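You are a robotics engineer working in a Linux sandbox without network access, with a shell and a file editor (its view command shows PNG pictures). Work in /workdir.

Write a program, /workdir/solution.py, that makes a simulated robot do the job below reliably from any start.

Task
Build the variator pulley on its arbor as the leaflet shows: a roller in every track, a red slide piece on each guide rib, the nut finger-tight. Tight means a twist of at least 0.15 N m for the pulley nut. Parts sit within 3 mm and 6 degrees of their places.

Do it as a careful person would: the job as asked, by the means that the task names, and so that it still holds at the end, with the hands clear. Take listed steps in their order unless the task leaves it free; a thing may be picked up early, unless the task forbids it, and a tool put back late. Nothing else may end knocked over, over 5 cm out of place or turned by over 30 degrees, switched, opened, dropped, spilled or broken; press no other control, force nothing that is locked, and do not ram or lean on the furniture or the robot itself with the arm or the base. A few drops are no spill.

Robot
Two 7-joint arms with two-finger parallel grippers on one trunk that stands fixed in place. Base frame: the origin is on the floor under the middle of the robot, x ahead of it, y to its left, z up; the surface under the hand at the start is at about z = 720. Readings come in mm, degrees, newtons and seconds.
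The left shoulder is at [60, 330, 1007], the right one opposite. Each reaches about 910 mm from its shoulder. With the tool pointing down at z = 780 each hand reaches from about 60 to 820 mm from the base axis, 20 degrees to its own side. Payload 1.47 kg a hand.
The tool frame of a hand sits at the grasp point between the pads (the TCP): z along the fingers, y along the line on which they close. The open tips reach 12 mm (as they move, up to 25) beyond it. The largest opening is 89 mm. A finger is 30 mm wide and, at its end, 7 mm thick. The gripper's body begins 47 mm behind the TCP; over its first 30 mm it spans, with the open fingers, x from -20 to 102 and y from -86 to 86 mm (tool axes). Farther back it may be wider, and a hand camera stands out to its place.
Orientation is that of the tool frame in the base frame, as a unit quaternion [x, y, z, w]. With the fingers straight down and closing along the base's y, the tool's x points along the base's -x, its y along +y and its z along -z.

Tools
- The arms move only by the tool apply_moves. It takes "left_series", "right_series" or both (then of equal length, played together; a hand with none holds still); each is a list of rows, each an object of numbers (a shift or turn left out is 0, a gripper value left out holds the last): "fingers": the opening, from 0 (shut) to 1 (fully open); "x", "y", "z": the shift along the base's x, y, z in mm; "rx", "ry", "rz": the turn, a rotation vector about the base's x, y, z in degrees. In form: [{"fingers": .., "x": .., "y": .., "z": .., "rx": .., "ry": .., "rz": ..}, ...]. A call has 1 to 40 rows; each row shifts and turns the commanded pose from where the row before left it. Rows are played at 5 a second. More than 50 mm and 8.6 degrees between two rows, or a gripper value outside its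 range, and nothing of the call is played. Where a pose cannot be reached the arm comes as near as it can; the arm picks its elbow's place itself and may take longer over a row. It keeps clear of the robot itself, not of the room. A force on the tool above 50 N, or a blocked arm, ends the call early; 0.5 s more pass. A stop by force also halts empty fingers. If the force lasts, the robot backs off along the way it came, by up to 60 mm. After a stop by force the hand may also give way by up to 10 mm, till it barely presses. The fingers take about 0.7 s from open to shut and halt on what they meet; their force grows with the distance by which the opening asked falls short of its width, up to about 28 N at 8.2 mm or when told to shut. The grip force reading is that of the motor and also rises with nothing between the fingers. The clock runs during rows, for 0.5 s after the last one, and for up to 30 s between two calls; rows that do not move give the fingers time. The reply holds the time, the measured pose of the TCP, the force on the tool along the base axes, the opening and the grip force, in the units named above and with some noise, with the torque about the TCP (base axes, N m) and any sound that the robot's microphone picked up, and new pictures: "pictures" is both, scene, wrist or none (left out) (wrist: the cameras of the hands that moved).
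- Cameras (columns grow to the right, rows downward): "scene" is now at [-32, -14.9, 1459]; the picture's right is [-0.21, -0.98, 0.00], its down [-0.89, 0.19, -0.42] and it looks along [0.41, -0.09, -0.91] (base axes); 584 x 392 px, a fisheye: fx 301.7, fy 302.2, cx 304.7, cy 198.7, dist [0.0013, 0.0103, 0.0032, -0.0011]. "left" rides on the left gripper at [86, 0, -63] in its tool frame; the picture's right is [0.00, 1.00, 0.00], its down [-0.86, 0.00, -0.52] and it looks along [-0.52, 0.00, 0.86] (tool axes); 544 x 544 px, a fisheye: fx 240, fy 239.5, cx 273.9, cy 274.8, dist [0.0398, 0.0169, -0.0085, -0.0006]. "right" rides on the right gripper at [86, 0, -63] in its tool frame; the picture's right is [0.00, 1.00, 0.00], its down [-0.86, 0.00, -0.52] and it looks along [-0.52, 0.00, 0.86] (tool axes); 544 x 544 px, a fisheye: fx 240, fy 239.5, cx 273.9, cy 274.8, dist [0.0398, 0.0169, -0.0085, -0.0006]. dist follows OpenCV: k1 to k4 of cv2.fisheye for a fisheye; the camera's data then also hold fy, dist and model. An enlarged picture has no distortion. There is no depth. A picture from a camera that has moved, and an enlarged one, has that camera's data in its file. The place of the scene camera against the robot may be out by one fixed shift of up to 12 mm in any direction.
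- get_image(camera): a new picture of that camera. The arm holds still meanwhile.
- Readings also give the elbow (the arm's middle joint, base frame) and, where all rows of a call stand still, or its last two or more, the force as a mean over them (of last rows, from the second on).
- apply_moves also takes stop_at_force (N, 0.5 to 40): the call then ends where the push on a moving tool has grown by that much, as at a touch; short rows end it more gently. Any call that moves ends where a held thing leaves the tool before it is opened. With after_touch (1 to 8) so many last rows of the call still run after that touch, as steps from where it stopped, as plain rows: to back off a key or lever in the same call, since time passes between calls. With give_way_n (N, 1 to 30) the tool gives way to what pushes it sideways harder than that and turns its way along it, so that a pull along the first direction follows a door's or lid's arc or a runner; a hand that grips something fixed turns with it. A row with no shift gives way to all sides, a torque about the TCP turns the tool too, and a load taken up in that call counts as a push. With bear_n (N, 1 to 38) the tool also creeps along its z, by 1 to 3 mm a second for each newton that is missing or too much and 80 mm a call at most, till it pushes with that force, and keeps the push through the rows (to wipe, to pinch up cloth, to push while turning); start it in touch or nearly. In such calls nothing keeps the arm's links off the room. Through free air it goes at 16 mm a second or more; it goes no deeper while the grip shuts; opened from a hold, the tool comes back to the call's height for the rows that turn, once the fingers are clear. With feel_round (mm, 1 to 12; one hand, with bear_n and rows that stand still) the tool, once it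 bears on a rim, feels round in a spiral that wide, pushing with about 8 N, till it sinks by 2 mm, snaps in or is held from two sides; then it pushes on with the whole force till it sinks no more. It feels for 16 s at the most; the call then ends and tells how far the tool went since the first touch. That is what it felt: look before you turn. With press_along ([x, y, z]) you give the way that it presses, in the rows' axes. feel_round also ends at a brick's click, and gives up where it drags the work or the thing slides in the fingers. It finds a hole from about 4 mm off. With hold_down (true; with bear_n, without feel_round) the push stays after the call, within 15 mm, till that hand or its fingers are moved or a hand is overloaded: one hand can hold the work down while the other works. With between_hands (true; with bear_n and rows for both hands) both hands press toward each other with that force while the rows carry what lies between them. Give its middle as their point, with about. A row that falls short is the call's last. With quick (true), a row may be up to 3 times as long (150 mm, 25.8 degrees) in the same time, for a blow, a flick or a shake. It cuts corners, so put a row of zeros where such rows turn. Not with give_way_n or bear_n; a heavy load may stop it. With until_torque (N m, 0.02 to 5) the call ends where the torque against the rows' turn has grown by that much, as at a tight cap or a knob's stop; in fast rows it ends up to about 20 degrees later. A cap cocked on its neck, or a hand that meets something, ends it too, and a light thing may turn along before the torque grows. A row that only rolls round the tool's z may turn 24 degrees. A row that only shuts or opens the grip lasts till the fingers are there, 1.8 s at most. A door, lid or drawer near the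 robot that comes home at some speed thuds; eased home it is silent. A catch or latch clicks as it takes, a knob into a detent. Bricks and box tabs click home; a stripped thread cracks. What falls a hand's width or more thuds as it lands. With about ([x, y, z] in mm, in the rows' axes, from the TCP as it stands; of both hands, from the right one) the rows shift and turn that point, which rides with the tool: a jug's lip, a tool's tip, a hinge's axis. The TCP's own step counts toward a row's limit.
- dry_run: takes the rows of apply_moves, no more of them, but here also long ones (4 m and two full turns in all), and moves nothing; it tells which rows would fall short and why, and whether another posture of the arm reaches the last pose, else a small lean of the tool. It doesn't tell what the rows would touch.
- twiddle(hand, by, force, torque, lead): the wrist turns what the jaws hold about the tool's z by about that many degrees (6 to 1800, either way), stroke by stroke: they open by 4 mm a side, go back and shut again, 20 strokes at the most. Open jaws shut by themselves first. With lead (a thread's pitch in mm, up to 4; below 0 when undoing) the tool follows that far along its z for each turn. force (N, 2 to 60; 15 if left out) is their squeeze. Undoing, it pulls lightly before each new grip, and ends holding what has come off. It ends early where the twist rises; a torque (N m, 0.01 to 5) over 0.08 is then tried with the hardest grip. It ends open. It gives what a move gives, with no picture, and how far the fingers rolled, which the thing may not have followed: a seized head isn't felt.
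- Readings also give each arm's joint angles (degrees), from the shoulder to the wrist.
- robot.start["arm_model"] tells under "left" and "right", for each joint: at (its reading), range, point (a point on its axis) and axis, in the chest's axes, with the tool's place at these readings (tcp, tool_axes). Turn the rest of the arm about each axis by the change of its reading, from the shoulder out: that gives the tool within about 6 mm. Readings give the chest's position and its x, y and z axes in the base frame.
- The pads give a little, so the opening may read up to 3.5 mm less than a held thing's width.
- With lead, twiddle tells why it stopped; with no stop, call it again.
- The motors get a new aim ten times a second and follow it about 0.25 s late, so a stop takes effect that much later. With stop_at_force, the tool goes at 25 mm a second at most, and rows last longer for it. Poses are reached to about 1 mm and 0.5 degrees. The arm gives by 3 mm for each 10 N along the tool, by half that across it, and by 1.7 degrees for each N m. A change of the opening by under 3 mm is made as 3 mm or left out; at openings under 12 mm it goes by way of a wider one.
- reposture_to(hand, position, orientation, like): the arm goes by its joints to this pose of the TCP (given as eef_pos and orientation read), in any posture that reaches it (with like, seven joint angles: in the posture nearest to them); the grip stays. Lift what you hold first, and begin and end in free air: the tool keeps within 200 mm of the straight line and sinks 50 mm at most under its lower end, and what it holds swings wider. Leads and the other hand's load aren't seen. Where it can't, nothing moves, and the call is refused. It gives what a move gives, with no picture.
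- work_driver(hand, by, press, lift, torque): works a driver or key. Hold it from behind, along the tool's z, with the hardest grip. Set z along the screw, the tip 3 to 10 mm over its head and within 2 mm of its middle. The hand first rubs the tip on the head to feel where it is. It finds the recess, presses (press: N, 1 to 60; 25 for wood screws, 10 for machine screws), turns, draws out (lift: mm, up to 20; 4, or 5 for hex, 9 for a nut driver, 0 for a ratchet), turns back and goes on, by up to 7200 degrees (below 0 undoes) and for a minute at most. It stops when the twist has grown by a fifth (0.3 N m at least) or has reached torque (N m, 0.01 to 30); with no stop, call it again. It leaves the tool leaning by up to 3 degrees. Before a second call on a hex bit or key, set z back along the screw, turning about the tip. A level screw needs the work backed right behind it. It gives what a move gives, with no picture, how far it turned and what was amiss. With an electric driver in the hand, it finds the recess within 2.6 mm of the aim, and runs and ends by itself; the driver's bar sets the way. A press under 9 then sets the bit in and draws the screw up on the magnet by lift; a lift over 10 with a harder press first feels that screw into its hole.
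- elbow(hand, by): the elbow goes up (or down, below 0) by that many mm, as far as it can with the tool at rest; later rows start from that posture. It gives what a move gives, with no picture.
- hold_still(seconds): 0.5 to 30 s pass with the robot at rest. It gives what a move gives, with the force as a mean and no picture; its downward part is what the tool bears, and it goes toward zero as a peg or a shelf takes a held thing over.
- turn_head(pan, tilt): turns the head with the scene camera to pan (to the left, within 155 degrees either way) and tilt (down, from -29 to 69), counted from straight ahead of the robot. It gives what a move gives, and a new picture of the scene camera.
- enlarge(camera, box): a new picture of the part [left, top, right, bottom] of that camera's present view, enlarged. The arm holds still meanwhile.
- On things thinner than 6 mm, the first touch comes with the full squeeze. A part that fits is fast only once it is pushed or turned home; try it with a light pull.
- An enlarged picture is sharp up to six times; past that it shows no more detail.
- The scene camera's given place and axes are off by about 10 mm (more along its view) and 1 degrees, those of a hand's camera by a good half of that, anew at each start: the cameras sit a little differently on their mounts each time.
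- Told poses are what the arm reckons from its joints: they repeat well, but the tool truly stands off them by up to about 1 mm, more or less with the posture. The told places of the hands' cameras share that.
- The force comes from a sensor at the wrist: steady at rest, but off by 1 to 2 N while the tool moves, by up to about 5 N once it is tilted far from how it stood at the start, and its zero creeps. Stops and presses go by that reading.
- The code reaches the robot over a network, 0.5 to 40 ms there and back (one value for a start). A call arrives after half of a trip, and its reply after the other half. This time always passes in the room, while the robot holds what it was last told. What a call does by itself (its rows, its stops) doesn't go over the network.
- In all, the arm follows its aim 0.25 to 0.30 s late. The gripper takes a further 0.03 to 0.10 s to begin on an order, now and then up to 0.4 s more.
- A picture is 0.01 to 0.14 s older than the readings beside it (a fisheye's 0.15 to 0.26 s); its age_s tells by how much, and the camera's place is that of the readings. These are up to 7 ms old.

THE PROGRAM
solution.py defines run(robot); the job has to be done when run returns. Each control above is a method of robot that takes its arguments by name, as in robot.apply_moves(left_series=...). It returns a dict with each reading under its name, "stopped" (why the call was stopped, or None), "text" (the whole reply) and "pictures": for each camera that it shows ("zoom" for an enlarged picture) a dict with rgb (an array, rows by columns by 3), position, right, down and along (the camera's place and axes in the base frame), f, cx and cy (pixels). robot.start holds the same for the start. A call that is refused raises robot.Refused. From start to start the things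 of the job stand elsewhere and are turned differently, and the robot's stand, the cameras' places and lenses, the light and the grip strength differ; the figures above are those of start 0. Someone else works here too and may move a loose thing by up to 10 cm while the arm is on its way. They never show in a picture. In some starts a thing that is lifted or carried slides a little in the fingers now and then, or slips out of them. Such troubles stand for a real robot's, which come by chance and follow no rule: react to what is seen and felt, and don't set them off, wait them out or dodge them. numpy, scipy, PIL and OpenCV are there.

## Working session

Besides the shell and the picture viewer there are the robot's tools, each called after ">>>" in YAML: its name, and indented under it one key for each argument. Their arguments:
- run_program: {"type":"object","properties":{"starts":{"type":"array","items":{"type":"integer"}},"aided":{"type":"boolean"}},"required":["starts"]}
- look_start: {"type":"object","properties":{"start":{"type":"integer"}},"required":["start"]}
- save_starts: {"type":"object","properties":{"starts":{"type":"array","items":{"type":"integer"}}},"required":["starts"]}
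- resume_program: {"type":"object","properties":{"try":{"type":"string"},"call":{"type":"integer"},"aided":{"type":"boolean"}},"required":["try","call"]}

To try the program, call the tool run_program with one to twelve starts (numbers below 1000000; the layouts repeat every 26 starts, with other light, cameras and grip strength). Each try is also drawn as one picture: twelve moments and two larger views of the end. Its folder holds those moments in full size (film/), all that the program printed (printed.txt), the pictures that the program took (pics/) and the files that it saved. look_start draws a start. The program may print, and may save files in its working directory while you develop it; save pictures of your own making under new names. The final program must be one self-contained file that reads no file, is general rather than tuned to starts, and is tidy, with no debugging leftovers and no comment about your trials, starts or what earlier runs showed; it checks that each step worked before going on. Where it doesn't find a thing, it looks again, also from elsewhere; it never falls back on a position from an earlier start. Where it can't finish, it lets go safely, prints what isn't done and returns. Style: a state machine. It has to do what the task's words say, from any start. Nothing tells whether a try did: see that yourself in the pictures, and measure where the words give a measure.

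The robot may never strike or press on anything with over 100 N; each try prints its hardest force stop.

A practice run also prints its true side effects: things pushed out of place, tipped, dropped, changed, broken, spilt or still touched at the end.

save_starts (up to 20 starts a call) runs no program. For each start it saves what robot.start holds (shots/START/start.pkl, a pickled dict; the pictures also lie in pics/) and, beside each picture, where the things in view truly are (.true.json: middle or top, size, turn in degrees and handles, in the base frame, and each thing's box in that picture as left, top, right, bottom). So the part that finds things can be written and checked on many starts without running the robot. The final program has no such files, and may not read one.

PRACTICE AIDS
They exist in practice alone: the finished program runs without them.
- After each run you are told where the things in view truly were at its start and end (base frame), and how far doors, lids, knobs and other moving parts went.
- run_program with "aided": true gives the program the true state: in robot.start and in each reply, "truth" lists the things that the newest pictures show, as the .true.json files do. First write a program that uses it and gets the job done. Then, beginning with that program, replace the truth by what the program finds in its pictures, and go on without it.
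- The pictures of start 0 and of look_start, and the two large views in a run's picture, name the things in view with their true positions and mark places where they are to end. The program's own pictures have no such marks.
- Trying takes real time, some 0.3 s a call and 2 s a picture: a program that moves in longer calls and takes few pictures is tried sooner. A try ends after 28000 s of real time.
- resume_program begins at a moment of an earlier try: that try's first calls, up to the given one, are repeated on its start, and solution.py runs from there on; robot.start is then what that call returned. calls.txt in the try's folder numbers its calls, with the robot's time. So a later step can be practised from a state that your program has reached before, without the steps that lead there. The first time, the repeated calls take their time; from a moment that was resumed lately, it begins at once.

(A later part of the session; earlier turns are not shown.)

```bash
cd /workdir; cat dev/src/00_head.py dev/src/30_arm.py
```

```text
"""Builds the variator pulley on its arbor.

Lengths are in mm, angles in degrees, forces in N. A pose is a 4 x 4 matrix in the base frame.
"""
import copy
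import itertools
import math
from dataclasses import dataclass
from enum import Enum, auto
from functools import lru_cache, reduce

import cv2
import numpy as np
from scipy.spatial.transform import Rotation

X, Y, Z = np.eye(3)


# ---------------------------------------------------------------- poses

def unit(v):
    v = np.asarray(v, float)
    return v / np.maximum(np.linalg.norm(v, axis=-1, keepdims=True), 1e-12)


def shift(*offset):
    pose = np.eye(4)
    pose[:3, 3] = offset if len(offset) == 3 else offset[0]
    return pose


def turn(vector):
    """The pose that turns about the origin by a rotation vector."""
    pose = np.eye(4)
    pose[:3, :3] = cv2.Rodrigues(np.radians(np.asarray(vector, float)))[0]
    return pose


def turn_about(point, vector):
    return shift(point) @ turn(vector) @ shift(-np.asarray(point, float))


def turn_onto(a, b):
    """The shortest rotation vector that takes direction a to direction b."""
    axis = np.cross(a, b)
    return unit(axis) * math.degrees(math.atan2(np.linalg.norm(axis), np.dot(a, b)))


def rotation_vector(pose):
    return Rotation.from_matrix(pose[:3, :3]).as_rotvec(degrees=True)


def inverse(pose):
    back = np.eye(4)
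    back[:3, :3] = pose[:3, :3].T
    back[:3, 3] = -pose[:3, :3].T @ pose[:3, 3]
    return back


def place(pose, points):
    return np.asarray(points, float) @ pose[:3, :3].T + pose[:3, 3]


def origin(pose):
    return pose[..., :3, 3].copy()


def raised(pose, height):
    return shift(0, 0, height) @ pose


def at(pose, point):
    """The same orientation at another point."""
    moved = pose.copy()
    moved[:3, 3] = point
    return moved


def distance(a, b):
    return float(np.linalg.norm(origin(a) - origin(b)))


def apart(a, b):
    """The distance between points as seen from above."""
    return np.linalg.norm(np.subtract(a, b)[..., :2], axis=-1)


def off_ray(points, eye, target):
    """How far points lie off the line of sight from the eye to a target."""
    return np.linalg.norm(np.cross(points - target, unit(target - eye)), axis=-1)


def angle(a, b):
    return math.degrees(math.atan2(np.linalg.norm(np.cross(a, b)), np.dot(a, b)))


def azimuth(v):
    return math.degrees(math.atan2(v[1], v[0]))


def heading(degrees):
    return np.array([math.cos(math.radians(degrees)), math.sin(math.radians(degrees)), 0.0])


def wrap(degrees, period=360.0):
    return (degrees + period / 2) % period - period / 2


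def lattice(*axes):
    """All points with their coordinates out of the given lists."""
    return np.stack(np.meshgrid(*axes, indexing="ij"), -1).reshape(-1, len(axes)).astype(float)


def spread(limit, step):
    """Values a step apart from -limit to limit."""
    count = int(limit / step + 1e-9)
    return np.arange(-count, count + 1) * step


def tool_pose(point, spin, lean=(0.0, 0.0, 0.0)):
    """A tool pointing down with its camera towards the azimuth spin, then leaned by a rotation vector."""
    return shift(point) @ turn(lean) @ turn(spin * Z) @ turn(180 * X)


def spin_and_lean(pose):
    lean = turn_onto(-Z, pose[:3, 2])
    return azimuth((turn(-lean) @ pose)[:3, 0]), lean
# ---------------------------------------------------------------- arms

ROW_SHIFT, ROW_TURN, TRUST = 45.0, 8.0, 0.3
FULL_STRETCH, CRUISE = 638.0, TABLE + 160
TIGHT = 0.25
UPRIGHT_POSTURE = np.array([0.0, -8.0, 0.0, 126.0, 0.0, 62.0, 0.0])


class Trouble(Exception):
    """A step did not go as planned; the state machine takes a fresh look."""


def waypoints(start, goal, step=ROW_SHIFT):
    """Poses one row apart from start to goal."""
    (spin0, lean0), (spin1, lean1) = spin_and_lean(start), spin_and_lean(goal)
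    spin = wrap(spin1 - spin0)
    swing = abs(spin) + np.linalg.norm(lean1 - lean0)
    count = max(1, math.ceil(distance(start, goal) / step), math.ceil(swing / ROW_TURN))
    return [tool_pose(origin(start) + t * (origin(goal) - origin(start)), spin0 + t * spin,
                      lean0 + t * (lean1 - lean0)) for t in np.arange(1, count + 1) / count]


class Arm:
    """One arm: its readings, a model of its joints, and its moves."""

    def __init__(self, robot, name):
        self.robot, self.name = robot, name
        model = robot.start["arm_model"][name]
        chest = np.array(robot.start["chest position"])
        self.rest = np.array(model["at"])
        self.limits = np.array(model["range"])
        self.pivots, self.axes = np.array(model["point"]) + chest, unit(model["axis"])
        self.rest_pose = shift(np.array(model["tcp"]) + chest)
        self.rest_pose[:3, :3] = Rotation.from_matrix(np.transpose(model["tool_axes"])).as_matrix()
        self.shoulder = self.pivots[0]
        self.sense = np.sign(self.axes[0, 2])
        self.lens = robot.start["pictures"][name]
        self.read(robot.start)
        self.aim = self.pose
        self.mounts = [inverse(self.pose) @ told_pose(self.lens)]
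        self.mount_error, self.grey = np.eye(4), None
        side = np.sign(self.shoulder[1])
        self.home = tool_pose((400, 430 * side, 1000), 120 * side)

    def read(self, reply):
        name = self.name
        self.pose = shift(reply[name + "_eef_pos"])
        self.pose[:3, :3] = Rotation.from_quat(reply[name + "_orientation"]).as_matrix()
        self.joints = np.array(reply[name + "_joint angles"])
        self.force = np.array(reply[name + "_force"])
        self.torque = np.array(reply[name + "_wrist_torque"])
        self.opening = reply[name + "_grip_width"]
        self.squeeze = reply[name + "_grasp_force"]
        return reply

    def forward(self, joints):
        """The tool's pose at these joint angles, and the joints' pivots and axes."""
        carried, pivots, axes = np.eye(4), np.empty((7, 3)), np.empty((7, 3))
        for i in range(7):
            pivots[i], axes[i] = place(carried, self.pivots[i]), carried[:3, :3] @ self.axes[i]
            joint = turn((joints[i] - self.rest[i]) * self.axes[i])
            joint[:3, 3] = self.pivots[i] - joint[:3, :3] @ self.pivots[i]
            carried = carried @ joint
        return carried @ self.rest_pose, pivots, axes

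    def follow(self, joints, poses):
        """The joint angles after following the poses with least joint motion; None where that fails."""
        joints = np.array(joints, float)
        for goal in poses:
            for _ in range(12):
                pose, pivots, axes = self.forward(joints)
                miss = np.r_[origin(goal) - origin(pose), 300 * np.radians(rotation_vector(goal @ inverse(pose)))]
                if np.linalg.norm(miss) < 0.7:
                    break
                jacobian = np.vstack([np.cross(axes, origin(pose) - pivots).T, 300 * axes.T])
                joints += np.degrees(jacobian.T @ np.linalg.solve(jacobian @ jacobian.T + 25 * np.eye(6), miss))
            else:
                return None
            clear = np.minimum(joints - self.limits[:, 0], self.limits[:, 1] - joints)
            if clear.min() < 2 or joints[3] < 26 or pivots[:, 2].min() < TABLE + 85:
                return None
        return joints

    def upright(self, goal):
        """The posture high over the bench, elbow up, from which the goal lies straight ahead."""
        bearing = azimuth(origin(goal) - 250 * goal[:3, 2] - self.shoulder)
        joints = UPRIGHT_POSTURE.copy()
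        joints[0] = self.sense * np.clip(bearing, -60, 60)
        joints[6] = np.clip(self.sense * wrap(self.sense * joints[0] - spin_and_lean(goal)[0]), -170, 170)
        return joints

    def posture(self, goal):
        """The joint angles, elbow up, that reach the goal; None if it is out of reach."""
        joints = self.upright(goal)
        return self.follow(joints, waypoints(self.forward(joints)[0], goal, 90))

    def strain(self, poses):
        """How awkward tool poses are: leaning, near full stretch or near the end of the wrist's roll."""
        axis = poses[..., :3, 2]
        wrist = origin(poses) - 247 * axis - self.shoulder
        along = (wrist * axis).sum(-1)
        across = wrist - along[..., None] * axis
        stretch = np.hypot(along, np.linalg.norm(across, axis=-1) - 76)
        roll, lean = (np.degrees(np.arccos(np.clip(cosine, -1, 1)))
                      for cosine in ((unit(across) * poses[..., :3, 0]).sum(-1), -axis[..., 2]))
        strain = lean / 20 + np.maximum(stretch + 20 - FULL_STRETCH, 0) / 10 + np.maximum(roll - 145, 0) / 15
        return np.where((stretch < FULL_STRETCH) & (stretch > 210) & (roll < 168) & (lean < 66), strain, np.inf)

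    def hover(self, pose):
        """A pose high over the pose, from which the arm can go down to it; None if there is none."""
        inwards = unit((self.shoulder - origin(pose)) * [1, 1, 0])
        for back in (0, 15, 35):
            high = at(pose, np.r_[pose[:2, 3], max(CRUISE, pose[2, 3] + 25)] + back * inwards)
            joints = self.posture(high) if np.isfinite(self.strain(high)) else None
            if joints is not None:
                return None if self.follow(joints, [raised(pose, 25), pose]) is None else high
        return None

    def reposture(self, joints, split=True):
        """Moves by the joints; a way that is refused as a whole is gone in parts."""
        pose = self.forward(joints)[0]
        quaternion = Rotation.from_matrix(pose[:3, :3]).as_quat()
        try:
            stop = self.read(self.robot.reposture_to(hand=self.name, position=origin(pose).tolist(),
                                                     orientation=quaternion.tolist(), like=joints.tolist()))["stopped"]
        except self.robot.Refused as refusal:
            stop = refusal
            if split:
                for between in np.linspace(self.joints, joints, 4)[1:]:
                    self.reposture(between, split=False)
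                return
        self.aim = self.pose if stop else pose
        if stop:
            raise Trouble(f"the {self.name} arm could not change its posture: {stop}")

    def travel(self, goal, relief, step=ROW_SHIFT):
        """Moves high over the bench: straight if that ends in a good posture, else by the joints."""
        def clear(poses):
            return relief.hand_gaps(poses, FULL_OPENING, 4).min() > 12

        joints = self.posture(goal)
        if joints is None:
            raise Trouble(f"the {self.name} arm cannot reach {origin(goal).round()}")
        rows = waypoints(self.pose, goal)
        after = self.follow(self.joints, rows)
        if after is None or len(rows) > 14 or np.abs(after - joints).max() > 25 or not clear(rows):
            if not clear([self.forward(between)[0] for between in np.linspace(self.joints, joints, 30)]):
                self.reposture(self.upright(self.pose))
                self.reposture(self.upright(goal))
            self.reposture(joints)
        else:
            self.go(goal, step=step)

    def play(self, poses, opening=None, **options):
        """Moves through the poses, a row each. Returns why it stopped early, or None.

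        The rows are steps of the commanded pose, so the arm keeps a reckoning of that as its aim.
        """
        for first in range(0, len(poses), 40):
            rows = []
            for pose in poses[first:first + 40]:
                step = np.r_[origin(pose) - origin(self.aim), rotation_vector(pose @ inverse(self.aim))]
                rows.append(dict(zip(("x", "y", "z", "rx", "ry", "rz"), step.round(4).tolist())))
                self.aim = pose
            if opening is not None:
                rows[0]["fingers"] = float(np.clip(opening / FULL_OPENING, 0, 1))
            stop = self.read(self.robot.apply_moves(**{self.name + "_series": rows}, **options))["stopped"]
            if stop:
                return stop
        return None

    def go(self, *goals, opening=None, step=ROW_SHIFT):
        """Moves through free air. Where the tool comes to rest corrects the reckoning of its aim a little."""
        stop = self.play([row for a, b in zip((self.aim, *goals), goals) for row in waypoints(a, b, step)], opening)
        if stop or distance(self.pose, self.aim) > 12:
            self.aim = self.pose
            raise Trouble(f"the {self.name} arm stopped: {stop or 'it fell short'}")
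        self.aim = at(turn(TRUST * rotation_vector(self.pose @ inverse(self.aim))) @ self.aim,
                      (1 - TRUST) * origin(self.aim) + TRUST * origin(self.pose))

    def feel(self, goal, force, step=2.0):
        """Moves slowly to the goal. Returns whether it met something on the way."""
        way = unit(origin(goal) - origin(self.aim))
        met = bool(self.play(waypoints(self.aim, goal, step), stop_at_force=force))
        if met:
            self.aim = shift(way * ((origin(self.pose) - origin(goal)) @ way)) @ goal
        return met

    def feel_round(self):
        """Lets a part that bears on the end of the shaft find it, and slides it down."""
        self.play([self.aim], bear_n=3, feel_round=3, press_along=[0, 0, -1])
        self.aim = self.pose

    def grip(self, opening):
        self.play([self.aim], opening)

    def twiddle(self, by):
        """Turns the nut between the fingers along its thread. Returns whether the twist rose to the one asked."""
        stop = self.read(self.robot.twiddle(hand=self.name, by=by, torque=TIGHT, lead=math.copysign(PITCH, by)))["stopped"]
        self.aim = self.pose
        return "torque asked" in (stop or "")

    def rest_for(self, seconds=0.5):
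        self.read(self.robot.hold_still(seconds=seconds))

    def mount(self):
        """The camera's told pose in the tool frame."""
        mounts = np.array(self.mounts)
        mount = shift(mounts[:, :3, 3].mean(0))
        mount[:3, :3] = Rotation.from_matrix(mounts[:, :3, :3]).mean().as_matrix()
        return mount

    def look(self, points, margin=0.0):
        """An enlarged picture of the points, with a margin in mm around them."""
        camera = self.pose @ self.mount() @ self.mount_error
        local = place(inverse(camera), np.reshape(points, (-1, 3)))
        pixels = fisheye_pixels(self.lens, local)
        half = np.ptp(pixels, axis=0).max() / 2 + margin * self.lens["f"] / np.linalg.norm(local, axis=1).min()
        half = np.clip(half, 44, 170)
        size = self.lens["rgb"].shape[1::-1]
        middle = np.clip((pixels.min(0) + pixels.max(0)) / 2, half, np.subtract(size, half + 1))
        frame = np.r_[middle - half, middle + half].round().astype(int).tolist()
        picture = self.robot.enlarge(camera=self.name, box=frame)["pictures"]["zoom"]
        view = View(picture, self.mount_error)
        self.mounts.append(inverse(self.pose) @ view.told)
        view.tool, view.opening, view.grey = view.told @ inverse(self.mount()), self.opening, self.grey
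        return view

    def calibrate(self):
        """Finds the camera's true mount and colour cast."""
        self.rest_for()
        views = [self.look([place(self.pose, (0, side * FULL_OPENING / 2, -4))], 38) for side in (-1, 1)]
        mount, score = true_mount(views, self.mount())
        if score < 0.25:
            raise Trouble(f"the {self.name} camera does not show its fingers clearly")
        self.mount_error, self.grey = inverse(self.mount()) @ mount, grey_of(views)

    def vantages(self, point, far, ahead, sides, relief, spin):
        """Tool poses near that spin that show a point to the camera from so far, from angles to either side."""
        outwards = unit((point - self.shoulder) * [1, 1, 0])
        sights = [shift(-origin(self.mount()) - far * unit([-ahead, math.tan(math.radians(side)), 1])) for side in sides]
        twists, leans_ = lattice(spread(180, 15), [0, 10, 20, 30]).T
        poses = np.array([tool_pose(point, spin + twist, lean * np.cross(outwards, Z)) @ sights
                          for twist, lean in zip(twists, leans_)])
        costs = self.strain(poses).max(1) + np.abs(twists) / 90
        for i in np.argsort(costs)[:np.isfinite(costs).sum()]:
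            if relief.hand_gaps(poses[i], FULL_OPENING, 4).min() > 15 and all(self.posture(p) is not None for p in poses[i]):
                return sorted(poses[i], key=lambda pose: distance(pose, self.pose))
        return []
```

```bash
cd /workdir; cat dev/src/35_bench.py dev/src/40_plan.py dev/src/60_run.py
```

```text
# ---------------------------------------------------------------- what is known of the bench

LIKELY, SURE, CERTAIN = 0.22, 0.3, 0.42


@dataclass(eq=False)
class Lead:
    """A place where something of a colour was glimpsed."""

    colour: str
    point: np.ndarray
    likeness: float


class Bench:
    """The loose things as they were last seen, the leads on others, and the seats that are filled."""

    def __init__(self):
        self.things, self.leads, self.built = [], [], []
        self.pulley_on_arbor = None

    def one(self, kind):
        return next((thing for thing in self.things if thing.kind is kind), None)

    def seat_pose(self, seat):
        arbor, pulley = self.one(ARBOR).pose, self.pulley_on_arbor
        if seat.kind is PULLEY and pulley is not None:
            return arbor @ pulley
        if seat.kind is PLATE:
            pulley = at(turn(azimuth(pulley[:, 0]) * Z), (origin(PULLEY_SEAT.pose) + origin(pulley)) / 2)
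        return (arbor @ pulley if seat.carrier is PULLEY else arbor) @ seat.pose

    def fitted(self):
        return [Thing(seat.kind, self.seat_pose(seat)) for seat in self.built if self.one(ARBOR)]

    def relief(self, without=None):
        solids = [(thing.kind.shape, thing.pose) for thing in self.things + self.fitted() if thing is not without]
        board = self.one(ROLLER_BOARD)
        return Relief(solids + [(SURROUNDINGS, board.pose)] if board else solids)

    def screens(self, kind):
        """What may hide some of a thing of this kind."""
        return [(thing.kind.shape, thing.pose) for thing in [t for t in self.things if t.kind.big] + self.fitted()
                if thing.kind is not kind]

    def free_spot(self, relief):
        """A bare place in front of the boards that both arms reach."""
        points = place(self.one(ROLLER_BOARD).pose, lattice(np.arange(-260, -150, 15), spread(500, 15), [0]))
        points = points[np.argsort(apart(points, (470, 0, 0)))]
        room = cv2.distanceTransform(np.uint8(relief.heights <= TABLE), cv2.DIST_L2, 3)
        room = room[tuple(np.clip(points[:, :2] - relief.CORNER, 0, np.subtract(relief.SIZE, 1)).astype(int).T)]
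        for lead in self.leads:
            room = np.minimum(room, apart(points, lead.point))
        return np.r_[points[np.argmax(np.minimum(room, 90) - 0.25 * apart(points, (470, 0, 0))), :2], TABLE]

    def targets(self, seat, to_seat, relief):
        """The poses in which a part may be let go, at its seat or on the bench, and how far it may fall."""
        kind = seat.kind
        if to_seat:
            poses = [self.seat_pose(seat) @ shift(offset) for offset in seat.offsets]
            return np.concatenate([kind.alike(pose) for pose in poses]), seat.fall
        lying = at(seat.pose, 0)
        spot = self.free_spot(relief) - Z * place(lying, kind.shape.corners)[:, 2].min()
        poses = [shift(spot) @ spin @ lying for spin in spins(*{ROLLER: (6, 180), SLIDE: (12,), NUT: (3, 60)}.get(kind, (1,)))]
        return np.concatenate([kind.alike(pose) for pose in poses]), 0.5

    def note_leads(self, view, kinds, centre, radius):
        """Notes what a view shows of things that are not known yet."""
        relief = self.relief()
        for kind in {kind.colour: kind for kind in kinds}.values():
            for spot, likeness in spots(kind, [view], centre, radius):
                point = spot if kind.level else relief.first_touch(origin(view.pose), spot)
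                known = [lead.point for lead in self.leads if lead.colour == kind.colour]
                known += [thing.middle for thing in self.things if thing.kind.colour == kind.colour]
                if not self.explained(kind, spot, view) and all(apart(point, other) > 1.2 * kind.shape.radius for other in known):
                    self.leads.append(Lead(kind.colour, point, likeness))

    def shelve(self, thing):
        """Turns a known thing back into a weak lead, so that others of its kind come first."""
        if thing in self.things:
            self.things.remove(thing)
            self.leads.append(Lead(thing.kind.colour, thing.middle, 1.0))

    def promise(self, lead):
        """How worth following a lead is: the things of the job lie on or near the boards and the arbor."""
        away = min((apart(lead.point, thing.middle) for thing in self.things if thing.kind.level), default=0)
        return math.log(lead.likeness) - max(away - 130, 0) / 150

    def explained(self, kind, point, view):
        """Whether what a view shows at a point belongs to the surroundings, to the assembly or to a known thing."""
        eye, board = origin(view.pose), self.one(ROLLER_BOARD)
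        if board and SURROUNDINGS.hides(place(inverse(board.pose), eye), place(inverse(board.pose), [point]))[0]:
            return True
        owners = [(thing, 0.8) for thing in self.fitted() if thing.kind is kind]
        owners += [(thing, 0.6 if thing.kind is ARBOR else 1.1) for thing in self.things + self.fitted()
                   if kind.colour == "steel" and thing.kind.colour != "wood"]
        return any(off_ray(thing.middle, eye, point) < share * thing.kind.shape.radius for thing, share in owners)

    def study(self, views, kind, centre):
        """Replaces what was known around a point by what close views of it show. Returns the best score for the kind."""
        radius = 40 + 0.3 * kind.shape.radius
        kinds = [other for other in BIG_THINGS if other.colour == kind.colour] if kind.big else SMALL_PARTS
        colours = {other.colour: other for other in kinds}
        former = [thing for thing in self.things if thing.kind in kinds and apart(thing.middle, centre) < radius - 8]
        self.things = [thing for thing in self.things if thing not in former]
        self.leads = [lead for lead in self.leads if lead.colour not in colours or apart(lead.point, centre) > radius - 14]
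        if len(views) < 2:
            return 0.0
        relief = self.relief()
        found = [match(thing.kind, thing.pose, views, self.screens(thing.kind)) for thing in former if not thing.kind.level]
        for colour, example in colours.items():
            points = [point for point, _ in spots(example, views, centre, radius)[:3]]
            for point in points or [centre.copy()] * (colour == kind.colour):
                if not self.explained(example, point, views[0]):
                    point[2] = max(min(point[2], relief.under(*point[:2], 8) + 14), TABLE + example.blob[0])
                    found += [locate(other, point, views, self.screens(other)) for other in kinds if other.colour == colour]
        boards = Relief([(thing.kind.shape, thing.pose) for thing in self.things if thing.kind.colour == "wood"])
        for thing in sorted(found, key=lambda thing: -thing.score):
            if thing.kind is ARBOR and label_behind(thing.pose, views):
                thing.pose = thing.pose @ turn(180 * Z)
            if thing.score > SURE and thing.middle[2] > boards.under(*thing.middle[:2]) - 5:
                self.admit(thing)
        return max((thing.score for thing in found if thing.kind.colour == kind.colour and thing.near(centre)), default=0.0)

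    def admit(self, new):
        """Takes a thing as known unless another one is in its place."""
        for thing in self.things + self.fitted():
            room = 0.8 * new.kind.shape.radius if thing.kind.colour == new.kind.colour else 6 * (not thing.kind.big)
            if np.linalg.norm(new.middle - thing.middle) < room:
                return
        self.things.append(new)
        self.leads = [lead for lead in self.leads
                      if lead.colour != new.kind.colour or apart(lead.point, new.middle) > 1.3 * new.kind.shape.radius]

    def track_assembly(self, views):
        """Refits the arbor and the pulley on it. Returns whether they are where they were thought to be."""
        arbor = self.one(ARBOR)
        level = at(turn(azimuth(arbor.pose[:, 0]) * Z), origin(arbor.pose))
        pose, score = fit(ARBOR.shape, level, views, self.screens(ARBOR), 4.0, (5, 5, 1, 0.3, 0.3, 5), 700)
        if score < SURE:
            return False
        arbor.pose = pose
        if self.pulley_on_arbor is not None:
            screens, pulley = self.screens(PULLEY), pose @ self.pulley_on_arbor
            turned = search(PULLEY.shape, [pulley @ turn(a * Z) for a in spread(56, 2)], np.zeros((1, 3)), views[:1], screens)[0][1]
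            pulley, score = max((fit(PULLEY.shape, guess, views, screens, 2.0, (2, 2, 1, 1, 1, 5), 700)
                                 for guess in (pulley, turned)), key=lambda pair: pair[1])
            if score > CERTAIN:
                self.pulley_on_arbor = inverse(pose) @ pulley
        return True

    def sight(self, seat, views):
        """The best match for a part at or near its seat."""
        kind, screens = seat.kind, self.screens(seat.kind)
        expected = Thing(kind, self.seat_pose(seat))
        thing = best_of(match(kind, expected.pose @ shift(share * seat.offsets[0]), views, screens) for share in (0, 1))
        return thing if thing.score > CERTAIN else best_of([thing, locate(kind, expected.middle, views, screens)])

    def misfit(self, seat, pose):
        """How far a pose is off a seat, in mm and in degrees."""
        expected = self.seat_pose(seat)
        pose = min(seat.kind.alike(pose), key=lambda other: np.abs(other - expected).sum())
        turned = np.linalg.norm(rotation_vector(inverse(pose) @ expected))
        return distance(pose, expected), turned if seat.kind is SLIDE else angle(pose[:3, 2], expected[:3, 2])

    def upright_on_shaft(self, pose):
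        """The pose set true on the shaft, at its own height and turn."""
        arbor = self.one(ARBOR).pose
        return at(turn(azimuth(pose[:, 0]) * Z), place(arbor, place(inverse(arbor), origin(pose)) * Z))

    def book(self, seat, thing):
        self.built.append(seat)
        if seat.kind is PULLEY:
            self.pulley_on_arbor = inverse(self.one(ARBOR).pose) @ thing.pose

    def audit(self, views):
        """Strikes off the rollers and slide pieces that have left their seats since they were fitted."""
        for seat in [seat for seat in self.built if not seat.on_shaft]:
            if colour_share(seat.kind, self.seat_pose(seat), views, self.screens(seat.kind)) < 0.3:
                self.built.remove(seat)
                self.leads.append(Lead(seat.kind.colour, origin(self.seat_pose(seat)), np.inf))
# ---------------------------------------------------------------- grips

@dataclass(eq=False)
class Grips:
    """Ways to hold a part across one width: tool poses in the part's frame, and how weak each is.

    Grips that are not final only serve to set the part down in a better way.
    """

    width: float
    poses: np.ndarray
    costs: np.ndarray
    final: bool = True

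    @property
    def opening(self):
        return self.width + 5


def pinches(width, patch, pitches, frames=spins(1), rolls=(0,), floor=-np.inf, final=True):
    """Grips along the frames' y on a patch of (x, z) points, with the pads' corners above the floor."""
    patch, poses, costs = np.insert(np.array(patch, float), 1, 0, axis=1), [], []
    for pitch, roll, side, bite in itertools.product(pitches, rolls, spread(10.5, 3.5), (1.7, 3, 4.3, 5.5, 7.5, 10, 15)):
        tool = turn(roll * X) @ turn(pitch * Y) @ turn(180 * X)
        x, _, z = place(inverse(tool), patch).T
        middle, tip = x[z < z.min() + bite].mean() + side, z.min() + bite
        depth = np.minimum(tip - z, PAD_HALF - np.abs(x - middle)).max()
        lowest = place(tool, [(middle - PAD_HALF, 0, tip), (middle + PAD_HALF, 0, tip)])[:, 2].min()
        if depth > min(2.5, 0.7 * np.ptp(patch[:, 2])) and lowest > floor and tip < z.max() + 6:
            poses += [frame @ tool @ shift(middle, 0, tip - tip_depth(width)) for frame in frames]
            costs += [16 / depth + abs(roll) / 6 + abs(side) / 14] * len(frames)
    return Grips(width, np.array(poses), np.array(costs), final)


def stripe(z0, z1, half_width=0.0):
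    return lattice(spread(half_width, max(half_width / 2, 1)), np.linspace(z0, z1, 15))


GRIPS = {
    WASHER: [pinches(26, stripe(-1, 1), spread(18, 6), rolls=spread(14, 7))],
    SLEEVE: [pinches(20, stripe(-14, 14), spread(60, 7.5))],
    PULLEY: [pinches(31.15, stripe(18, 24, 6), spread(8, 4), spins(2), floor=18)],
    PLATE: [pinches(36, stripe(3, 10.2), spread(28, 7), spins(8, 120), floor=2.6)],
    ROLLER: [pinches(13, ring(7.4, 0, 24)[:, :2], [0], [turn(90 * X)]),
             pinches(16, stripe(-6, 6), spread(90, 10), final=False)],
    SLIDE: [pinches(13, stripe(-8, 8, 5), spread(21, 7), spins(2)),
            pinches(13, stripe(-8, 8, 5), spread(90, 10), spins(2), final=False),
            pinches(11, stripe(-8, 8, 6), spread(90, 10), spins(4)[1::2], final=False)],
    NUT: [pinches(19.1, stripe(4, 12, 4), spread(60, 10), floor=1)],
}
TURNING_GRIPS = Grips(19.1, tool_pose((0, 0, 4.5 + tip_depth(19.1)), 0)[None], np.zeros(1))
SHAFT_GRIPS = pinches(11.8, stripe(55, 79), spread(40, 10))
TOPPLE = 17.0
CHANCE = np.random.default_rng(0)


def backed(pose, way):
    """The tool pose so far up the steepest line in the plane of the pads."""
    return shift(way * unit(Z - pose[2, 1] * pose[:3, 1])) @ pose


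def eased(poses, middles):
    """The tool poses, those that lean far turned a little more upright about the middle of the held part."""
    pitch = np.degrees(np.arctan2(poses[..., 2, 0], -poses[..., 2, 2]))
    vectors = poses[..., :3, 1] * (-TOPPLE * np.sign(pitch) * (np.abs(pitch) > 25))[..., None]
    turns = Rotation.from_rotvec(vectors.reshape(-1, 3), degrees=True).as_matrix().reshape(*pitch.shape, 3, 3)
    poses = poses.copy()
    poses[..., :3, 3] -= middles
    poses[..., :3, :] = turns @ poses[..., :3, :]
    poses[..., :3, 3] += middles + 1.5 * Z * (np.abs(pitch) > 25)[..., None]
    return poses


class Choices:
    """The tool poses for each grip at each pose of a part, and what each costs either arm.

    Where the hand has no room, the part may be held higher by as much as it may fall. On the bench
    it may be set down on its edge, since it rights itself.
    """

    def __init__(self, arms, relief, grips, part_poses, fall=0.0, on_edge=False):
        self.relief, self.grips = relief, grips
        self.poses = np.asarray(part_poses)[None] @ grips.poses[:, None]
        if on_edge:
            self.poses = eased(self.poses, origin(part_poses))
        strains = [arm.strain(self.poses) for arm in arms]
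        usable = np.isfinite(strains).any(0)
        lack = np.full(usable.shape, np.inf)
        lack[usable] = np.maximum(1.2 - relief.hand_gaps(self.poses[usable], grips.opening, least=-fall), 0)
        usable, self.lifts = lack <= fall + 1, np.minimum(lack, fall)
        self.poses[..., 2, 3] += self.lifts
        room = np.where(usable, 3 * (lack - self.lifts) + 0.3 * self.lifts, np.inf)
        for margin in (4, 2):
            usable[usable] = relief.hand_gaps(self.poses[usable], grips.opening, margin, least=0) < 0
            room[usable] += 0.8
        self.costs = {arm: strain + room for arm, strain in zip(arms, strains)}

    def vet(self, arm, grip):
        """The cheapest tool pose for a grip if the arm truly gets there; if not, all like it are struck out."""
        pose = self.poses[grip, self.costs[arm][grip].argmin()]
        way_in = [backed(pose, way) for way in (6, 12, 18, 24)]
        if self.relief.hand_gaps(way_in, self.grips.opening).min() > 0 and arm.hover(pose) is not None:
            return pose
        self.costs[arm][np.abs(self.poses[..., :3, :3] - pose[:3, :3]).max((-1, -2)) < 0.06] = np.inf
        return None

    def best(self, arm):
        """The best tool pose, the nearer to the present one the better; None if there is none."""
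        self.costs[arm] += self.grips.costs[:, None] + 1.5 * np.linalg.norm(self.poses[..., :3, 0] - arm.pose[:3, 0], axis=-1)
        while np.isfinite(self.costs[arm].min()):
            pose = self.vet(arm, self.costs[arm].min(1).argmin())
            if pose is not None:
                return pose
        return None


@dataclass(eq=False)
class Carry:
    """How a part is taken and where it is put: to its seat, or else down on the bench."""

    arm: Arm
    thing: Thing
    grips: Grips
    pick: np.ndarray
    put: np.ndarray
    to_seat: bool
    in_hand: np.ndarray = None


def plan_carry(bench, arms, thing, seat, whim):
    """The cheapest carry that gets a part to its seat or nearer to it; the first arm is preferred.

    whim adds chance to the costs, so that what has failed is not tried in just the same way again.
    """
    relief, options = bench.relief(without=thing), []
    for grips in GRIPS[thing.kind]:
        picks = Choices(arms, relief, grips, thing.kind.alike(thing.pose))
        for to_seat in (True, False)[not grips.final:]:
            puts = Choices(arms, relief, grips, *bench.targets(seat, to_seat, relief), not (to_seat or thing.kind.big))
            if to_seat:
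                detour = 4 + min(12, *[(grips.costs + 1.5 * costs.min(1)).min() for costs in puts.costs.values()])
            options += [(arm, picks, puts, to_seat, rank + detour * (not to_seat) + whim * CHANCE.random(len(grips.costs)))
                        for rank, arm in enumerate(arms)]
    for _ in range(150):
        totals = [picks.grips.costs + picks.costs[arm].min(1) + 1.5 * puts.costs[arm].min(1) + extra
                  for arm, picks, puts, _, extra in options]
        best = np.argmin([total.min() for total in totals])
        if np.isinf(totals[best].min()):
            break
        (arm, picks, puts, to_seat, _), grip = options[best], totals[best].argmin()
        pick, put = picks.vet(arm, grip), puts.vet(arm, grip)
        if pick is not None and put is not None:
            return Carry(arm, thing, picks.grips, pick, put, to_seat)
    return None
def run(robot):
    job = Job(robot)
    while job.state is not State.DONE:
        job.step()
    missing = [seat.kind.name for seat in SEATS if seat not in job.bench.built]
    print("Not fitted: " + ", ".join(missing) if missing else "The pulley is built and its nut is tight.")
```

```bash
cd /workdir; cat dev/src/15_parts.py dev/src/27_find.py dev/src/28_relief.py dev/src/25_hand.py
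```

```text
# ---------------------------------------------------------------- the things of the job

TABLE = 720.0
SHAFT_TOP, PITCH = 98.0, 1.25
ROUND = 36


def hexagon(across_flats, z, each=1):
    """A hexagon with a corner on x and so many points to a side."""
    corners = ring(across_flats / math.sqrt(3), z, 6)
    return np.concatenate([np.linspace(corners[i], corners[(i + 1) % 6], each, endpoint=False) for i in range(6)])


def arbor_shape():
    """The label of the base lies towards -y."""
    return Shape(box(-64.8, 64.8, -69.8, 69.8, 0, 11.2), lathe([(0, 28.9), (50.15, 28.9), (50.15, 31.9), (10, 42), (0, 42)]),
                 lathe([(0, 42), (5.9, 42), (5.9, 97), (5, SHAFT_TOP), (0, SHAFT_TOP)], 16))


def pulley_shape():
    """A guide rib lies towards x; the tracks lie at 30, 90, ... degrees."""
    wall = [(14, 3), (48, 11), (48, 17.3), (14, 17.3)]
    return Shape(lathe([(11.3, 0), (14, 0), (50.1, 8.9), (50.1, 27), (47.4, 27), (47.4, 13.6), (15, 4.5), (11.3, 4.5)], 36),
                 solid(hexagon(31.15, 4, 4), hexagon(31.15, 24, 4), ring(11.84, 24, 24), ring(11.84, 4, 24)),
                 lathe([(10.27, 0), (11.8, 0), (11.8, 23.95), (10.27, 23.95)], 24),
                 *around(slab(wall, 7.11, 9.29), 6, 30), *around(slab(wall, -9.29, -7.11), 6, 30),
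                 *around(box(39.2, 48.4, -1.92, 1.92, 17.6, 29.4), 3), *around(box(32.16, 48, -7.47, 7.47, 9, 17.6), 3),
                 *around(box(32.2, 34.4, -4.96, 4.96, 17, 21.8), 3))


def plate_shape():
    """A notch lies towards x."""
    lobe = [(34.03, 7.71, 0), *[45.5 * heading(a) for a in np.linspace(9.76, 110.24, 13)],
            place(turn(120 * Z), (34.03, -7.71, 0))]
    rim, core = (np.concatenate(around(points, 3)) for points in (lobe, [16 * heading(60)] * len(lobe)))
    return Shape(solid(core, rim, rim + 2.42 * Z, core + 2.42 * Z),
                 lathe([(6.47, 0), (18.04, 0), (18.04, 10.2), (17.24, 11), (7.17, 11), (6.47, 10.3)], 32))


def slide_shape():
    """The slot opens towards x."""
    half = np.array([(-1.93, 2.48, 0), (5.37, 2.48, 0), (5.37, 6.44, 0), (-5.37, 6.44, 0)])
    rim = np.r_[half, half[::-1] * [1, -1, 1]]
    core = np.array([(-3.6, 4.4, 0)] * 4 + [(-3.6, -4.4, 0)] * 4)
    return Shape(solid(core - 7.84 * Z, rim - 7.84 * Z, rim + 7.84 * Z, core + 7.84 * Z))


def nut_shape():
    return Shape(lathe([(6.8, 0), (12.6, 0), (12.6, 1.34), (9, 2.5), (6.8, 2.5)], 32),
                 solid(ring(6.33, 0, 24), hexagon(19.16, 0.5, 4), hexagon(19.16, 12.82, 4), ring(6.33, 12.82, 24)))


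def mirrored(upper_half, sides=32):
    return lathe([*upper_half, *[(radius, -z) for radius, z in upper_half[::-1]]], sides)


def spins(count, span=360.0):
    return [turn(span * i / count * Z) for i in range(count)]


def leans(*angles):
    """No lean, and leans by these angles to all sides."""
    return [np.eye(4)] + [turn(a * heading(side)) for a in angles for side in np.arange(0, 360, 360 / round(a / 2.7))]


def products(*lists):
    return [reduce(np.matmul, poses) for poses in itertools.product(*lists)]


@dataclass(eq=False)
class Kind:
    """A kind of thing: how it looks, and how it may lie."""

    name: str
    shape: Shape
    colour: str
    blob: tuple
    folds: int
    reversible: bool
    rests: list
    twists: list = ()

    @property
    def big(self):
        return self.shape.radius > 30

    @property
    def level(self):
        return self.shape.radius > 80

    def alike(self, pose):
        """All the poses in which it would lie just the same."""
        if self.folds == ROUND:
            pose = pose @ turn(azimuth(pose[2]) * Z)
        return pose @ np.array(products(spins(self.folds), [np.eye(4), turn(180 * X)][:1 + self.reversible]))


ON_ITS_SIDE = products(spins(12, 180), [turn(a * Y) for a in (72, 90, 108)])
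ASKEW = [turn(a * Z) for a in spread(45, 3)]
ARBOR = Kind("arbor", arbor_shape(), "teal", (11, 88, 0.16), 2, False, spins(1), spins(60, 180))
PULLEY = Kind("sliding pulley", pulley_shape(), "orange", (30, 15, 0.11), 3, False, leans(11, 22), spins(40, 120))
PLATE = Kind("ramp plate", plate_shape(), "black", (19, 45, 0.55), 3, False, leans(12), spins(40, 120))
WASHER = Kind("washer", Shape(mirrored([(13.02, 0.85), (6.4, 0.85)])), "brass", (12, 13, 0.35), ROUND, True, leans(17, 34))
SLEEVE = Kind("steel sleeve", Shape(mirrored([(10.08, 14.1), (9.14, 15.04), (7.29, 15.04), (6.34, 14.1)])), "steel",
              (12, 10, 0.08), ROUND, True, leans(16) + ON_ITS_SIDE)
ROLLER = Kind("roller", Shape(mirrored([(7.97, 5.96), (7.4, 6.53), (4.88, 6.53)]), mirrored([(5.4, 6.3), (1.46, 6.3)], 16)),
              "blue", (12, 9, 0.3), ROUND, True, leans(18) + ON_ITS_SIDE)
SLIDE = Kind("slide piece", slide_shape(), "red", (12, 9, 0.25), 1, True,
             products(spins(24), [*leans(17), turn(90 * X), turn(90 * Y), turn(-90 * Y)]),
             products(spins(4), [np.eye(4), turn(90 * X), turn(90 * Y), turn(-90 * Y)]))
NUT = Kind("nut", nut_shape(), "steel", (12, 10, 0.08), 6, False,
           products([*leans(17, 34), turn(180 * X), *products(spins(12), [turn(103 * Y)])], spins(2, 60)), spins(10, 60))
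ROLLER_BOARD = Kind("roller board", Shape(
    box(-125, 125, -90, 90, 0, 8), box(94, 106, -22, 80, 8, 16), place(shift(50, 55, 14), mirrored([(4.7, 6), (0, 6)], 16)),
    *[box(x - 1.3, x + 1.3, -80, 80, 8, 10.5) for x in (-40, -55, -87, -102)]), "wood", (8, 100, 0.45), 1, False, ASKEW)
PULLEY_BOARD = Kind("pulley board", Shape(
    box(-125, 125, -80, 80, 0, 8), *[box(x - 4, x + 4, -70, 70, 8, 16) for x in (90, 38, -47, -77)]), "wood", (8, 100, 0.45), 1, False, ASKEW)

SMALL_PARTS = (ROLLER, SLIDE, WASHER, SLEEVE, NUT)
BIG_THINGS = (ARBOR, ROLLER_BOARD, PULLEY_BOARD, PULLEY, PLATE)

# The leaflet and the stored goods around the work place, in the frame of the roller board.
SURROUNDINGS = Shape(*[box(180 + 0.85 * z, 500, -200, 265, z, z + 6) for z in range(0, 240, 6)],
                     box(225, 500, 265, 800, 0, 350), box(100, 500, -800, -250, 0, 500))


@dataclass(eq=False)
class Thing:
    kind: Kind
    pose: np.ndarray
    score: float = 0.0

    @property
    def middle(self):
        return place(self.pose, self.kind.shape.middle)

    def near(self, point):
        return apart(self.middle, point) < 12 + self.kind.shape.radius / 2.5


@dataclass(eq=False)
class Seat:
    """A part's place in the leaflet, in the frame of the arbor or of the sliding pulley.

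    entry is the height over it at which the part meets what guides it, fall how far it may be left
    to slide down by itself, and offsets where it is let go, from the seat.
    """

    kind: Kind
    carrier: Kind
    pose: np.ndarray
    entry: float
    fall: float
    offsets: tuple = (0 * X,)

    @property
    def on_shaft(self):
        return self.kind not in (ROLLER, SLIDE)


PULLEY_SEAT = Seat(PULLEY, ARBOR, shift(0, 0, 43) @ turn(90 * Z), 30, 15)
SEATS = [
    Seat(WASHER, ARBOR, shift(0, 0, 42), 57, 46),
    Seat(SLEEVE, ARBOR, shift(0, 0, 58), 55, 30),
    PULLEY_SEAT,
    *[Seat(ROLLER, PULLEY, spin @ turn(30 * Z) @ shift(23.5, 0, 15.7) @ turn(90 * X), 9.6, 7.5, [run * X for run in range(1, 8)])
      for spin in spins(6)],
    *[Seat(SLIDE, PULLEY, spin @ shift(40.6, 0, 25.8), 11.6, 2) for spin in spins(3)],
    Seat(PLATE, PULLEY, shift(0, 0, 25), 25, 1),
    Seat(WASHER, ARBOR, shift(0, 0, 80), 19, 10),
    Seat(NUT, ARBOR, shift(0, 0, 81), 17, 2, (7.6 * Z,))]
# ---------------------------------------------------------------- finding things

def tints(rgb):
    """Redness, blueness and brightness on a log scale."""
    level = np.log(cv2.GaussianBlur(rgb, (0, 0), 1.0).astype(np.float32) + 12)
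    return np.stack([level[..., 0] - level[..., 1], level[..., 2] - level[..., 1], level[..., 1]], -1)


def grey_of(views):
    """The redness and blueness that a camera gives the concrete of the bench."""
    values = np.concatenate([tints(view.rgb)[::4, ::4].reshape(-1, 3) for view in views])
    values = values[(values[:, 2] > np.median(values[:, 2])) & (values[:, 2] < 5.45), :2]
    grey = np.array([0.05, -0.07])
    for radius in (0.2, 0.12, 0.08, 0.08):
        near = np.linalg.norm(values - grey, axis=1) < radius
        grey = np.median(values[near], 0) if near.any() else grey
    return grey


def colour_masks(view):
    if "masks" not in view.cache:
        red, blue, bright = np.moveaxis(tints(view.rgb) - [*view.grey, 0], -1, 0)
        neutral = (np.abs(red) < 0.15) & (np.abs(blue) < 0.16)
        view.cache["masks"] = {
            "blue": (blue > 0.36) & (blue + 0.8 * red > 0.12),
            "teal": (red < -0.18) & (blue > 0.05) & (blue + 0.8 * red < 0.08),
            "red": (red > 0.5) & (red + blue > 0.3),
            "orange": (red > 0.24) & (blue < -0.12) & (np.abs(red + blue - 0.08) < 0.18),
            "brass": (blue < -0.42) & (blue + 2.4 * red < -0.12),
            "wood": (blue - red < -0.19) & (red > 0.04) & (red < 0.3) & (blue > -0.45),
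            "black": neutral & (bright < np.percentile(bright, 70) - 0.42),
            "steel": neutral}
    return view.cache["masks"]


def plan_view(view, image, centre, radius):
    """An image of the view redrawn as seen from above on the level of the centre, and the place of each new pixel."""
    side = spread(radius, 1)
    points = (lattice(side, side, [0]) + centre).reshape(len(side), len(side), 3)
    return sample(np.float32(image), view.project(points)), points


def disc_mean(image, radius):
    disc = cv2.getStructuringElement(cv2.MORPH_ELLIPSE, (2 * radius + 1,) * 2).astype(np.float32)
    return cv2.GaussianBlur(cv2.filter2D(image, -1, disc / disc.sum()), (0, 0), radius / 5)


def knots(view, scale):
    """How much sharp edges of all directions gather at each pixel, away from what is coloured."""
    masks = colour_masks(view)
    coloured = np.uint8(masks["blue"] | masks["red"] | masks["brass"] | masks["teal"])
    plain = 1 - cv2.dilate(coloured, np.ones((round(5 * scale) + 2,) * 2))
    clear, doubled = view.crests()
    even, *lopsided = (cv2.GaussianBlur(clear ** 2 * plain * w, (0, 0), 7 * scale) for w in (1, np.cos(doubled), np.sin(doubled)))
    return (even - np.hypot(*lopsided)) * scale * np.minimum(2 * cv2.GaussianBlur(np.float32(masks["steel"]), (0, 0), 5 * scale), 1)


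def spots(kind, views, centre, radius):
    """Where about, near a point, all the views show something like the kind: (point, likeness) pairs, the likeliest first.

    A single view cannot tell the height, so the usual one is taken.
    """
    height, size, least = kind.blob
    levels = [TABLE + height] if len(views) < 2 or kind.level else TABLE + np.arange(2, 115, 4)
    plans = []
    for view in views:
        image = knots(view, view.scale(centre)) if kind.colour == "steel" else colour_masks(view)[kind.colour]
        layers = [plan_view(view, image, (*centre[:2], z), radius + size) for z in levels]
        plans.append([plan if kind.colour == "steel" else disc_mean(plan, size) for plan, _ in layers])
    likeness = np.prod(np.maximum(plans, 0), 0).ravel() ** (1 / len(views)) / least
    points, found = np.reshape([points for _, points in layers], (-1, 3)), []
    left = np.nonzero(likeness > 1)[0]
    while len(left) and len(found) < 12:
        best = left[likeness[left].argmax()]
        found.append((points[best], float(likeness[best])))
        for view in views:
            left = left[off_ray(points[left], origin(view.pose), points[best]) > 1.2 * kind.shape.radius]
    return [(point, value) for point, value in found if apart(point, centre) < radius]


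def colour_share(kind, pose, views, screens):
    """How much of what would be seen of a thing shows its colour."""
    hits = [0.5] * 10
    for view in views:
        points = place(pose, kind.shape.specks(place(inverse(pose), origin(view.pose))))
        column, row = view.project(points[in_sight(points, view, screens)]).round().astype(int).T
        hits.extend(colour_masks(view)[kind.colour][row, column])
    return float(np.mean(hits))


def match(kind, pose, views, screens, *limits):
    """Fits a thing to the views from a pose. Returns it with a score for both its edges and its colour."""
    pose, score = fit(kind.shape, pose, views, screens, *limits)
    if kind is not PULLEY:
        score *= min(0.3 + 1.6 * colour_share(kind, pose, views, screens), 1 if kind.colour == "steel" else 1.5)
    return Thing(kind, pose, score)


def best_of(things):
    return max(things, key=lambda thing: thing.score)


def locate(kind, point, views, screens=()):
    """The best match for a thing whose middle is within some mm of a point."""
    shape = kind.shape
    reach = max(1.5, shape.radius / 22)
    if kind.level:
        point, loose = np.r_[point[:2], TABLE + shape.middle[2]], (15, 15, 2, 0.3, 0.3, 20)
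        wide = lattice(spread(8 * reach, reach), spread(8 * reach, reach), [0])
    else:
        ray, loose = turn(turn_onto(Z, sum(origin(view.pose) - point for view in views))), (5, 5, 5, 20, 20, 20)
        side = spread(15, 1.85) if kind.colour == "steel" else spread((6 if kind.big else 4) * reach, reach)
        wide = place(ray, lattice(side, side, spread(8 * reach, 2 * reach)))

    def best_fit(poses, offsets, count):
        found = search(shape, poses, offsets, views, screens, reach)[:count]
        return best_of(match(kind, pose, views, screens, 1.2 * reach, loose) for _, pose in found)

    thing = best_fit([shift(point) @ rest @ shift(-shape.middle) for rest in kind.rests], wide, 3)
    if kind.twists:
        return best_of([thing, best_fit([thing.pose @ twist for twist in kind.twists], lattice(*[spread(1, 1)] * 3), 4)])
    return thing


def label_behind(pose, views):
    """Whether the label of the arbor's base lies towards the pose's y."""
    lead = 0.0
    for view in views:
        points = lattice(spread(30, 3), [-62, -58, -54, 54, 58, 62], [11.5])
        points = points[~ARBOR.shape.hides(place(inverse(pose), origin(view.pose)), points)]
        teal = sample(np.float32(colour_masks(view)["teal"]), view.project(place(pose, points))[None])[0]
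        lead += ((0.5 - teal) * np.sign(points[:, 1])).sum()
    return lead > 0


def pose_in_hand(kind, expected, view):
    """The pose of a held part in the tool frame, and the quality of that fit. The pads hold it in their plane."""
    view = copy.copy(view)
    view.pose, view.tool = inverse(view.tool) @ view.pose, np.eye(4)
    loose = (2, 0.3, 2, 6, 15, 20 if kind.big else 6)
    swings = [turn_about(origin(expected), a * Y) @ expected for a in spread(32, 8)]
    guesses = [expected, search(kind.shape, swings, lattice(spread(8, 0.8), [0], spread(8, 0.8)), [view], reach=0.8)[0][1]]
    return max((fit(kind.shape, guess, [view], reach=1.5, loose=loose) for guess in guesses), key=lambda pair: pair[1])
# ---------------------------------------------------------------- keeping clear

class Relief:
    """The bench and what stands on it, as heights over a grid of 1 mm."""

    CORNER, SIZE = np.array([100, -800]), (1100, 1600)

    def __init__(self, solids):
        self.heights, self.widened = np.full(self.SIZE, TABLE, np.float32), {}
        faces = np.concatenate([np.empty((0, 3, 3)), *[place(pose, shape.faces) for shape, pose in solids]])
        tops = faces[..., 2].max(1)
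        corners = ((faces[..., :2] - self.CORNER)[..., ::-1] * 8).round().astype(np.int32)
        for i in np.argsort(tops):
            cv2.fillConvexPoly(self.heights, corners[i], max(float(tops[i]), TABLE), shift=3)

    def under(self, x, y, margin=0):
        """The greatest heights within a margin of places."""
        if margin not in self.widened:
            side = 2 * margin + 1
            self.widened[margin] = cv2.dilate(self.heights, cv2.getStructuringElement(cv2.MORPH_ELLIPSE, (side, side)))
        row, column = (np.clip(v + np.float32(0.5 - corner), 0, size - 1).astype(np.int32)
                       for v, corner, size in zip((x, y), self.CORNER, self.SIZE))
        return self.widened[margin][row, column]

    def first_touch(self, eye, point):
        """Where a small thing that is seen towards a point would lie: there, or on something higher before it."""
        ray = np.linspace(point + (eye - point) * 80 / (eye[2] - point[2]), point, 60)
        touches = ray[:, 2] < np.minimum(self.under(ray[:, 0], ray[:, 1]) + 4, TABLE + SHAFT_TOP)
        return ray[touches.argmax() if touches.any() else -1]

    def gaps(self, poses, points, margin):
        """For each pose, the least height over the relief of points in its frame."""
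        points, gaps = np.float32(np.c_[points, np.ones(len(points))]).T, np.empty(len(poses))
        for first in range(0, len(poses), 500):
            x, y, z = (np.float32(poses[first:first + 500])[:, k] @ points for k in range(3))
            gaps[first:first + 500] = (z - self.under(x, y, margin)).min(1)
        return gaps

    def hand_gaps(self, poses, opening, margin=1, least=-5.0):
        """For each tool pose, how far the hand could sink. Gaps under the least are only rough."""
        poses = np.asarray(poses)
        gaps = np.full(len(poses), np.inf)
        for coarse in (5, 1):
            fingers, rest = hand_points(round(opening), coarse)
            open_ = gaps >= least
            gaps[open_] = np.minimum(self.gaps(poses[open_], fingers, margin), self.gaps(poses[open_], rest, margin + 4) - 4)
        return gaps
# ---------------------------------------------------------------- the hand

FULL_OPENING, PAD_HALF = 88.8, 15.0


def tip_depth(opening):
    """How far the finger tips reach beyond the tool's origin: they swing on 55 mm links."""
    return math.sqrt(55.0 ** 2 - (opening / 2 - 8.9) ** 2) - 29.9


def rounded(half_width, z0, z1, radius):
    """The outline of a rectangle with rounded corners."""
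    x, low, high = half_width - radius, z0 + radius, z1 - radius
    return [np.add(centre, radius * heading(90 * k + 30 * i)[:2])
            for k, centre in enumerate(((x, high), (-x, high), (-x, low), (x, low))) for i in range(4)]


def finger_poses(opening):
    """The fingers' frames in the tool frame: the origin in the middle of a pad's lower edge, y outwards."""
    splay = turn_about((0, 0, -20), 0.15 * X)
    return [turn(side * Z) @ shift(0, opening / 2, tip_depth(opening)) @ splay for side in (0, 180)]


FINGER_SOLIDS = [slab(rounded(14.73, -38.45, -0.95, 2.9), 0.11, 2.2), slab(rounded(15.74, -38.55, 0.35, 3.5), 2.2, 7.2),
                 box(-7.67, 7.67, 6, 14.15, -36, -11.1)]
FINGER_SCREEN = Shape(box(-16.2, 16.2, -0.35, 7.8, -40, 0.8), box(-8.3, 8.3, 6, 15, -40, -10.5), box(-15, 15, 2, 36, -75, -38))


def hand_screens(view):
    """What of its own hand, and of the part in it, is in a camera's way."""
    if view.tool is None:
        return []
    load = [(view.load.kind.shape, view.tool @ view.load.pose)] if view.load else []
    return load + [(FINGER_SCREEN, view.tool @ pose) for pose in finger_poses(view.opening)]


def true_mount(views, mount):
    """The camera's true pose in the tool frame and the quality of that fit, from pictures of the open fingers."""
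    fingers = Shape(*[place(pose, faces) for pose in finger_poses(views[0].opening) for faces in FINGER_SOLIDS])
    for view in views:
        view.pose, view.tool = mount, None
    offsets = lattice(spread(14, 1.4), spread(14, 1.4), spread(24, 3)) @ mount[:3, :3].T
    pose = search(fingers, [np.eye(4)], offsets, views, reach=2.0)[0][1]
    pose, score = fit(fingers, pose, views, reach=2.0, loose=(5, 5, 5, 1, 1, 1), points=1500)
    return inverse(pose) @ mount, score


def shell(x0, x1, y0, y1, z0, z1, step):
    """Points at most a step apart on the faces of a box."""
    low, high = (x0, y0, z0), (x1, y1, z1)
    points = lattice(*[np.linspace(a, b, math.ceil((b - a) / step) + 1) for a, b in zip(low, high)])
    return points[((points == low) | (points == high)).any(1)]


@lru_cache
def hand_points(opening, coarse=1):
    """Points on the fingers and on the rest of the hand, in the tool frame."""
    finger = np.r_[shell(-15.3, 15.3, 0, 7.2, -16, 0, 2.6 * coarse), shell(-15.3, 15.3, 0, 7.2, -38, -20, 4 * coarse),
                   shell(-8, 8, 9, 11, -9, -6, 3 * coarse), shell(-8, 8, 11, 14.2, -36, -11, 4 * coarse)]
    knuckle = shell(-16, 16, 2, 38, -70, -40, 8 * coarse)
    body = np.r_[shell(-20, 20, -84, 84, -77, -47, 12 * coarse), shell(-42, 42, -66, 66, -230, -77, 22 * coarse),
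                 shell(20, 112, -26, 26, -100, -47, 12 * coarse)]
    fingers, knuckles = (np.concatenate([place(pose, part) for pose in finger_poses(opening)]) for part in (finger, knuckle))
    return fingers, np.r_[knuckles, body]
```

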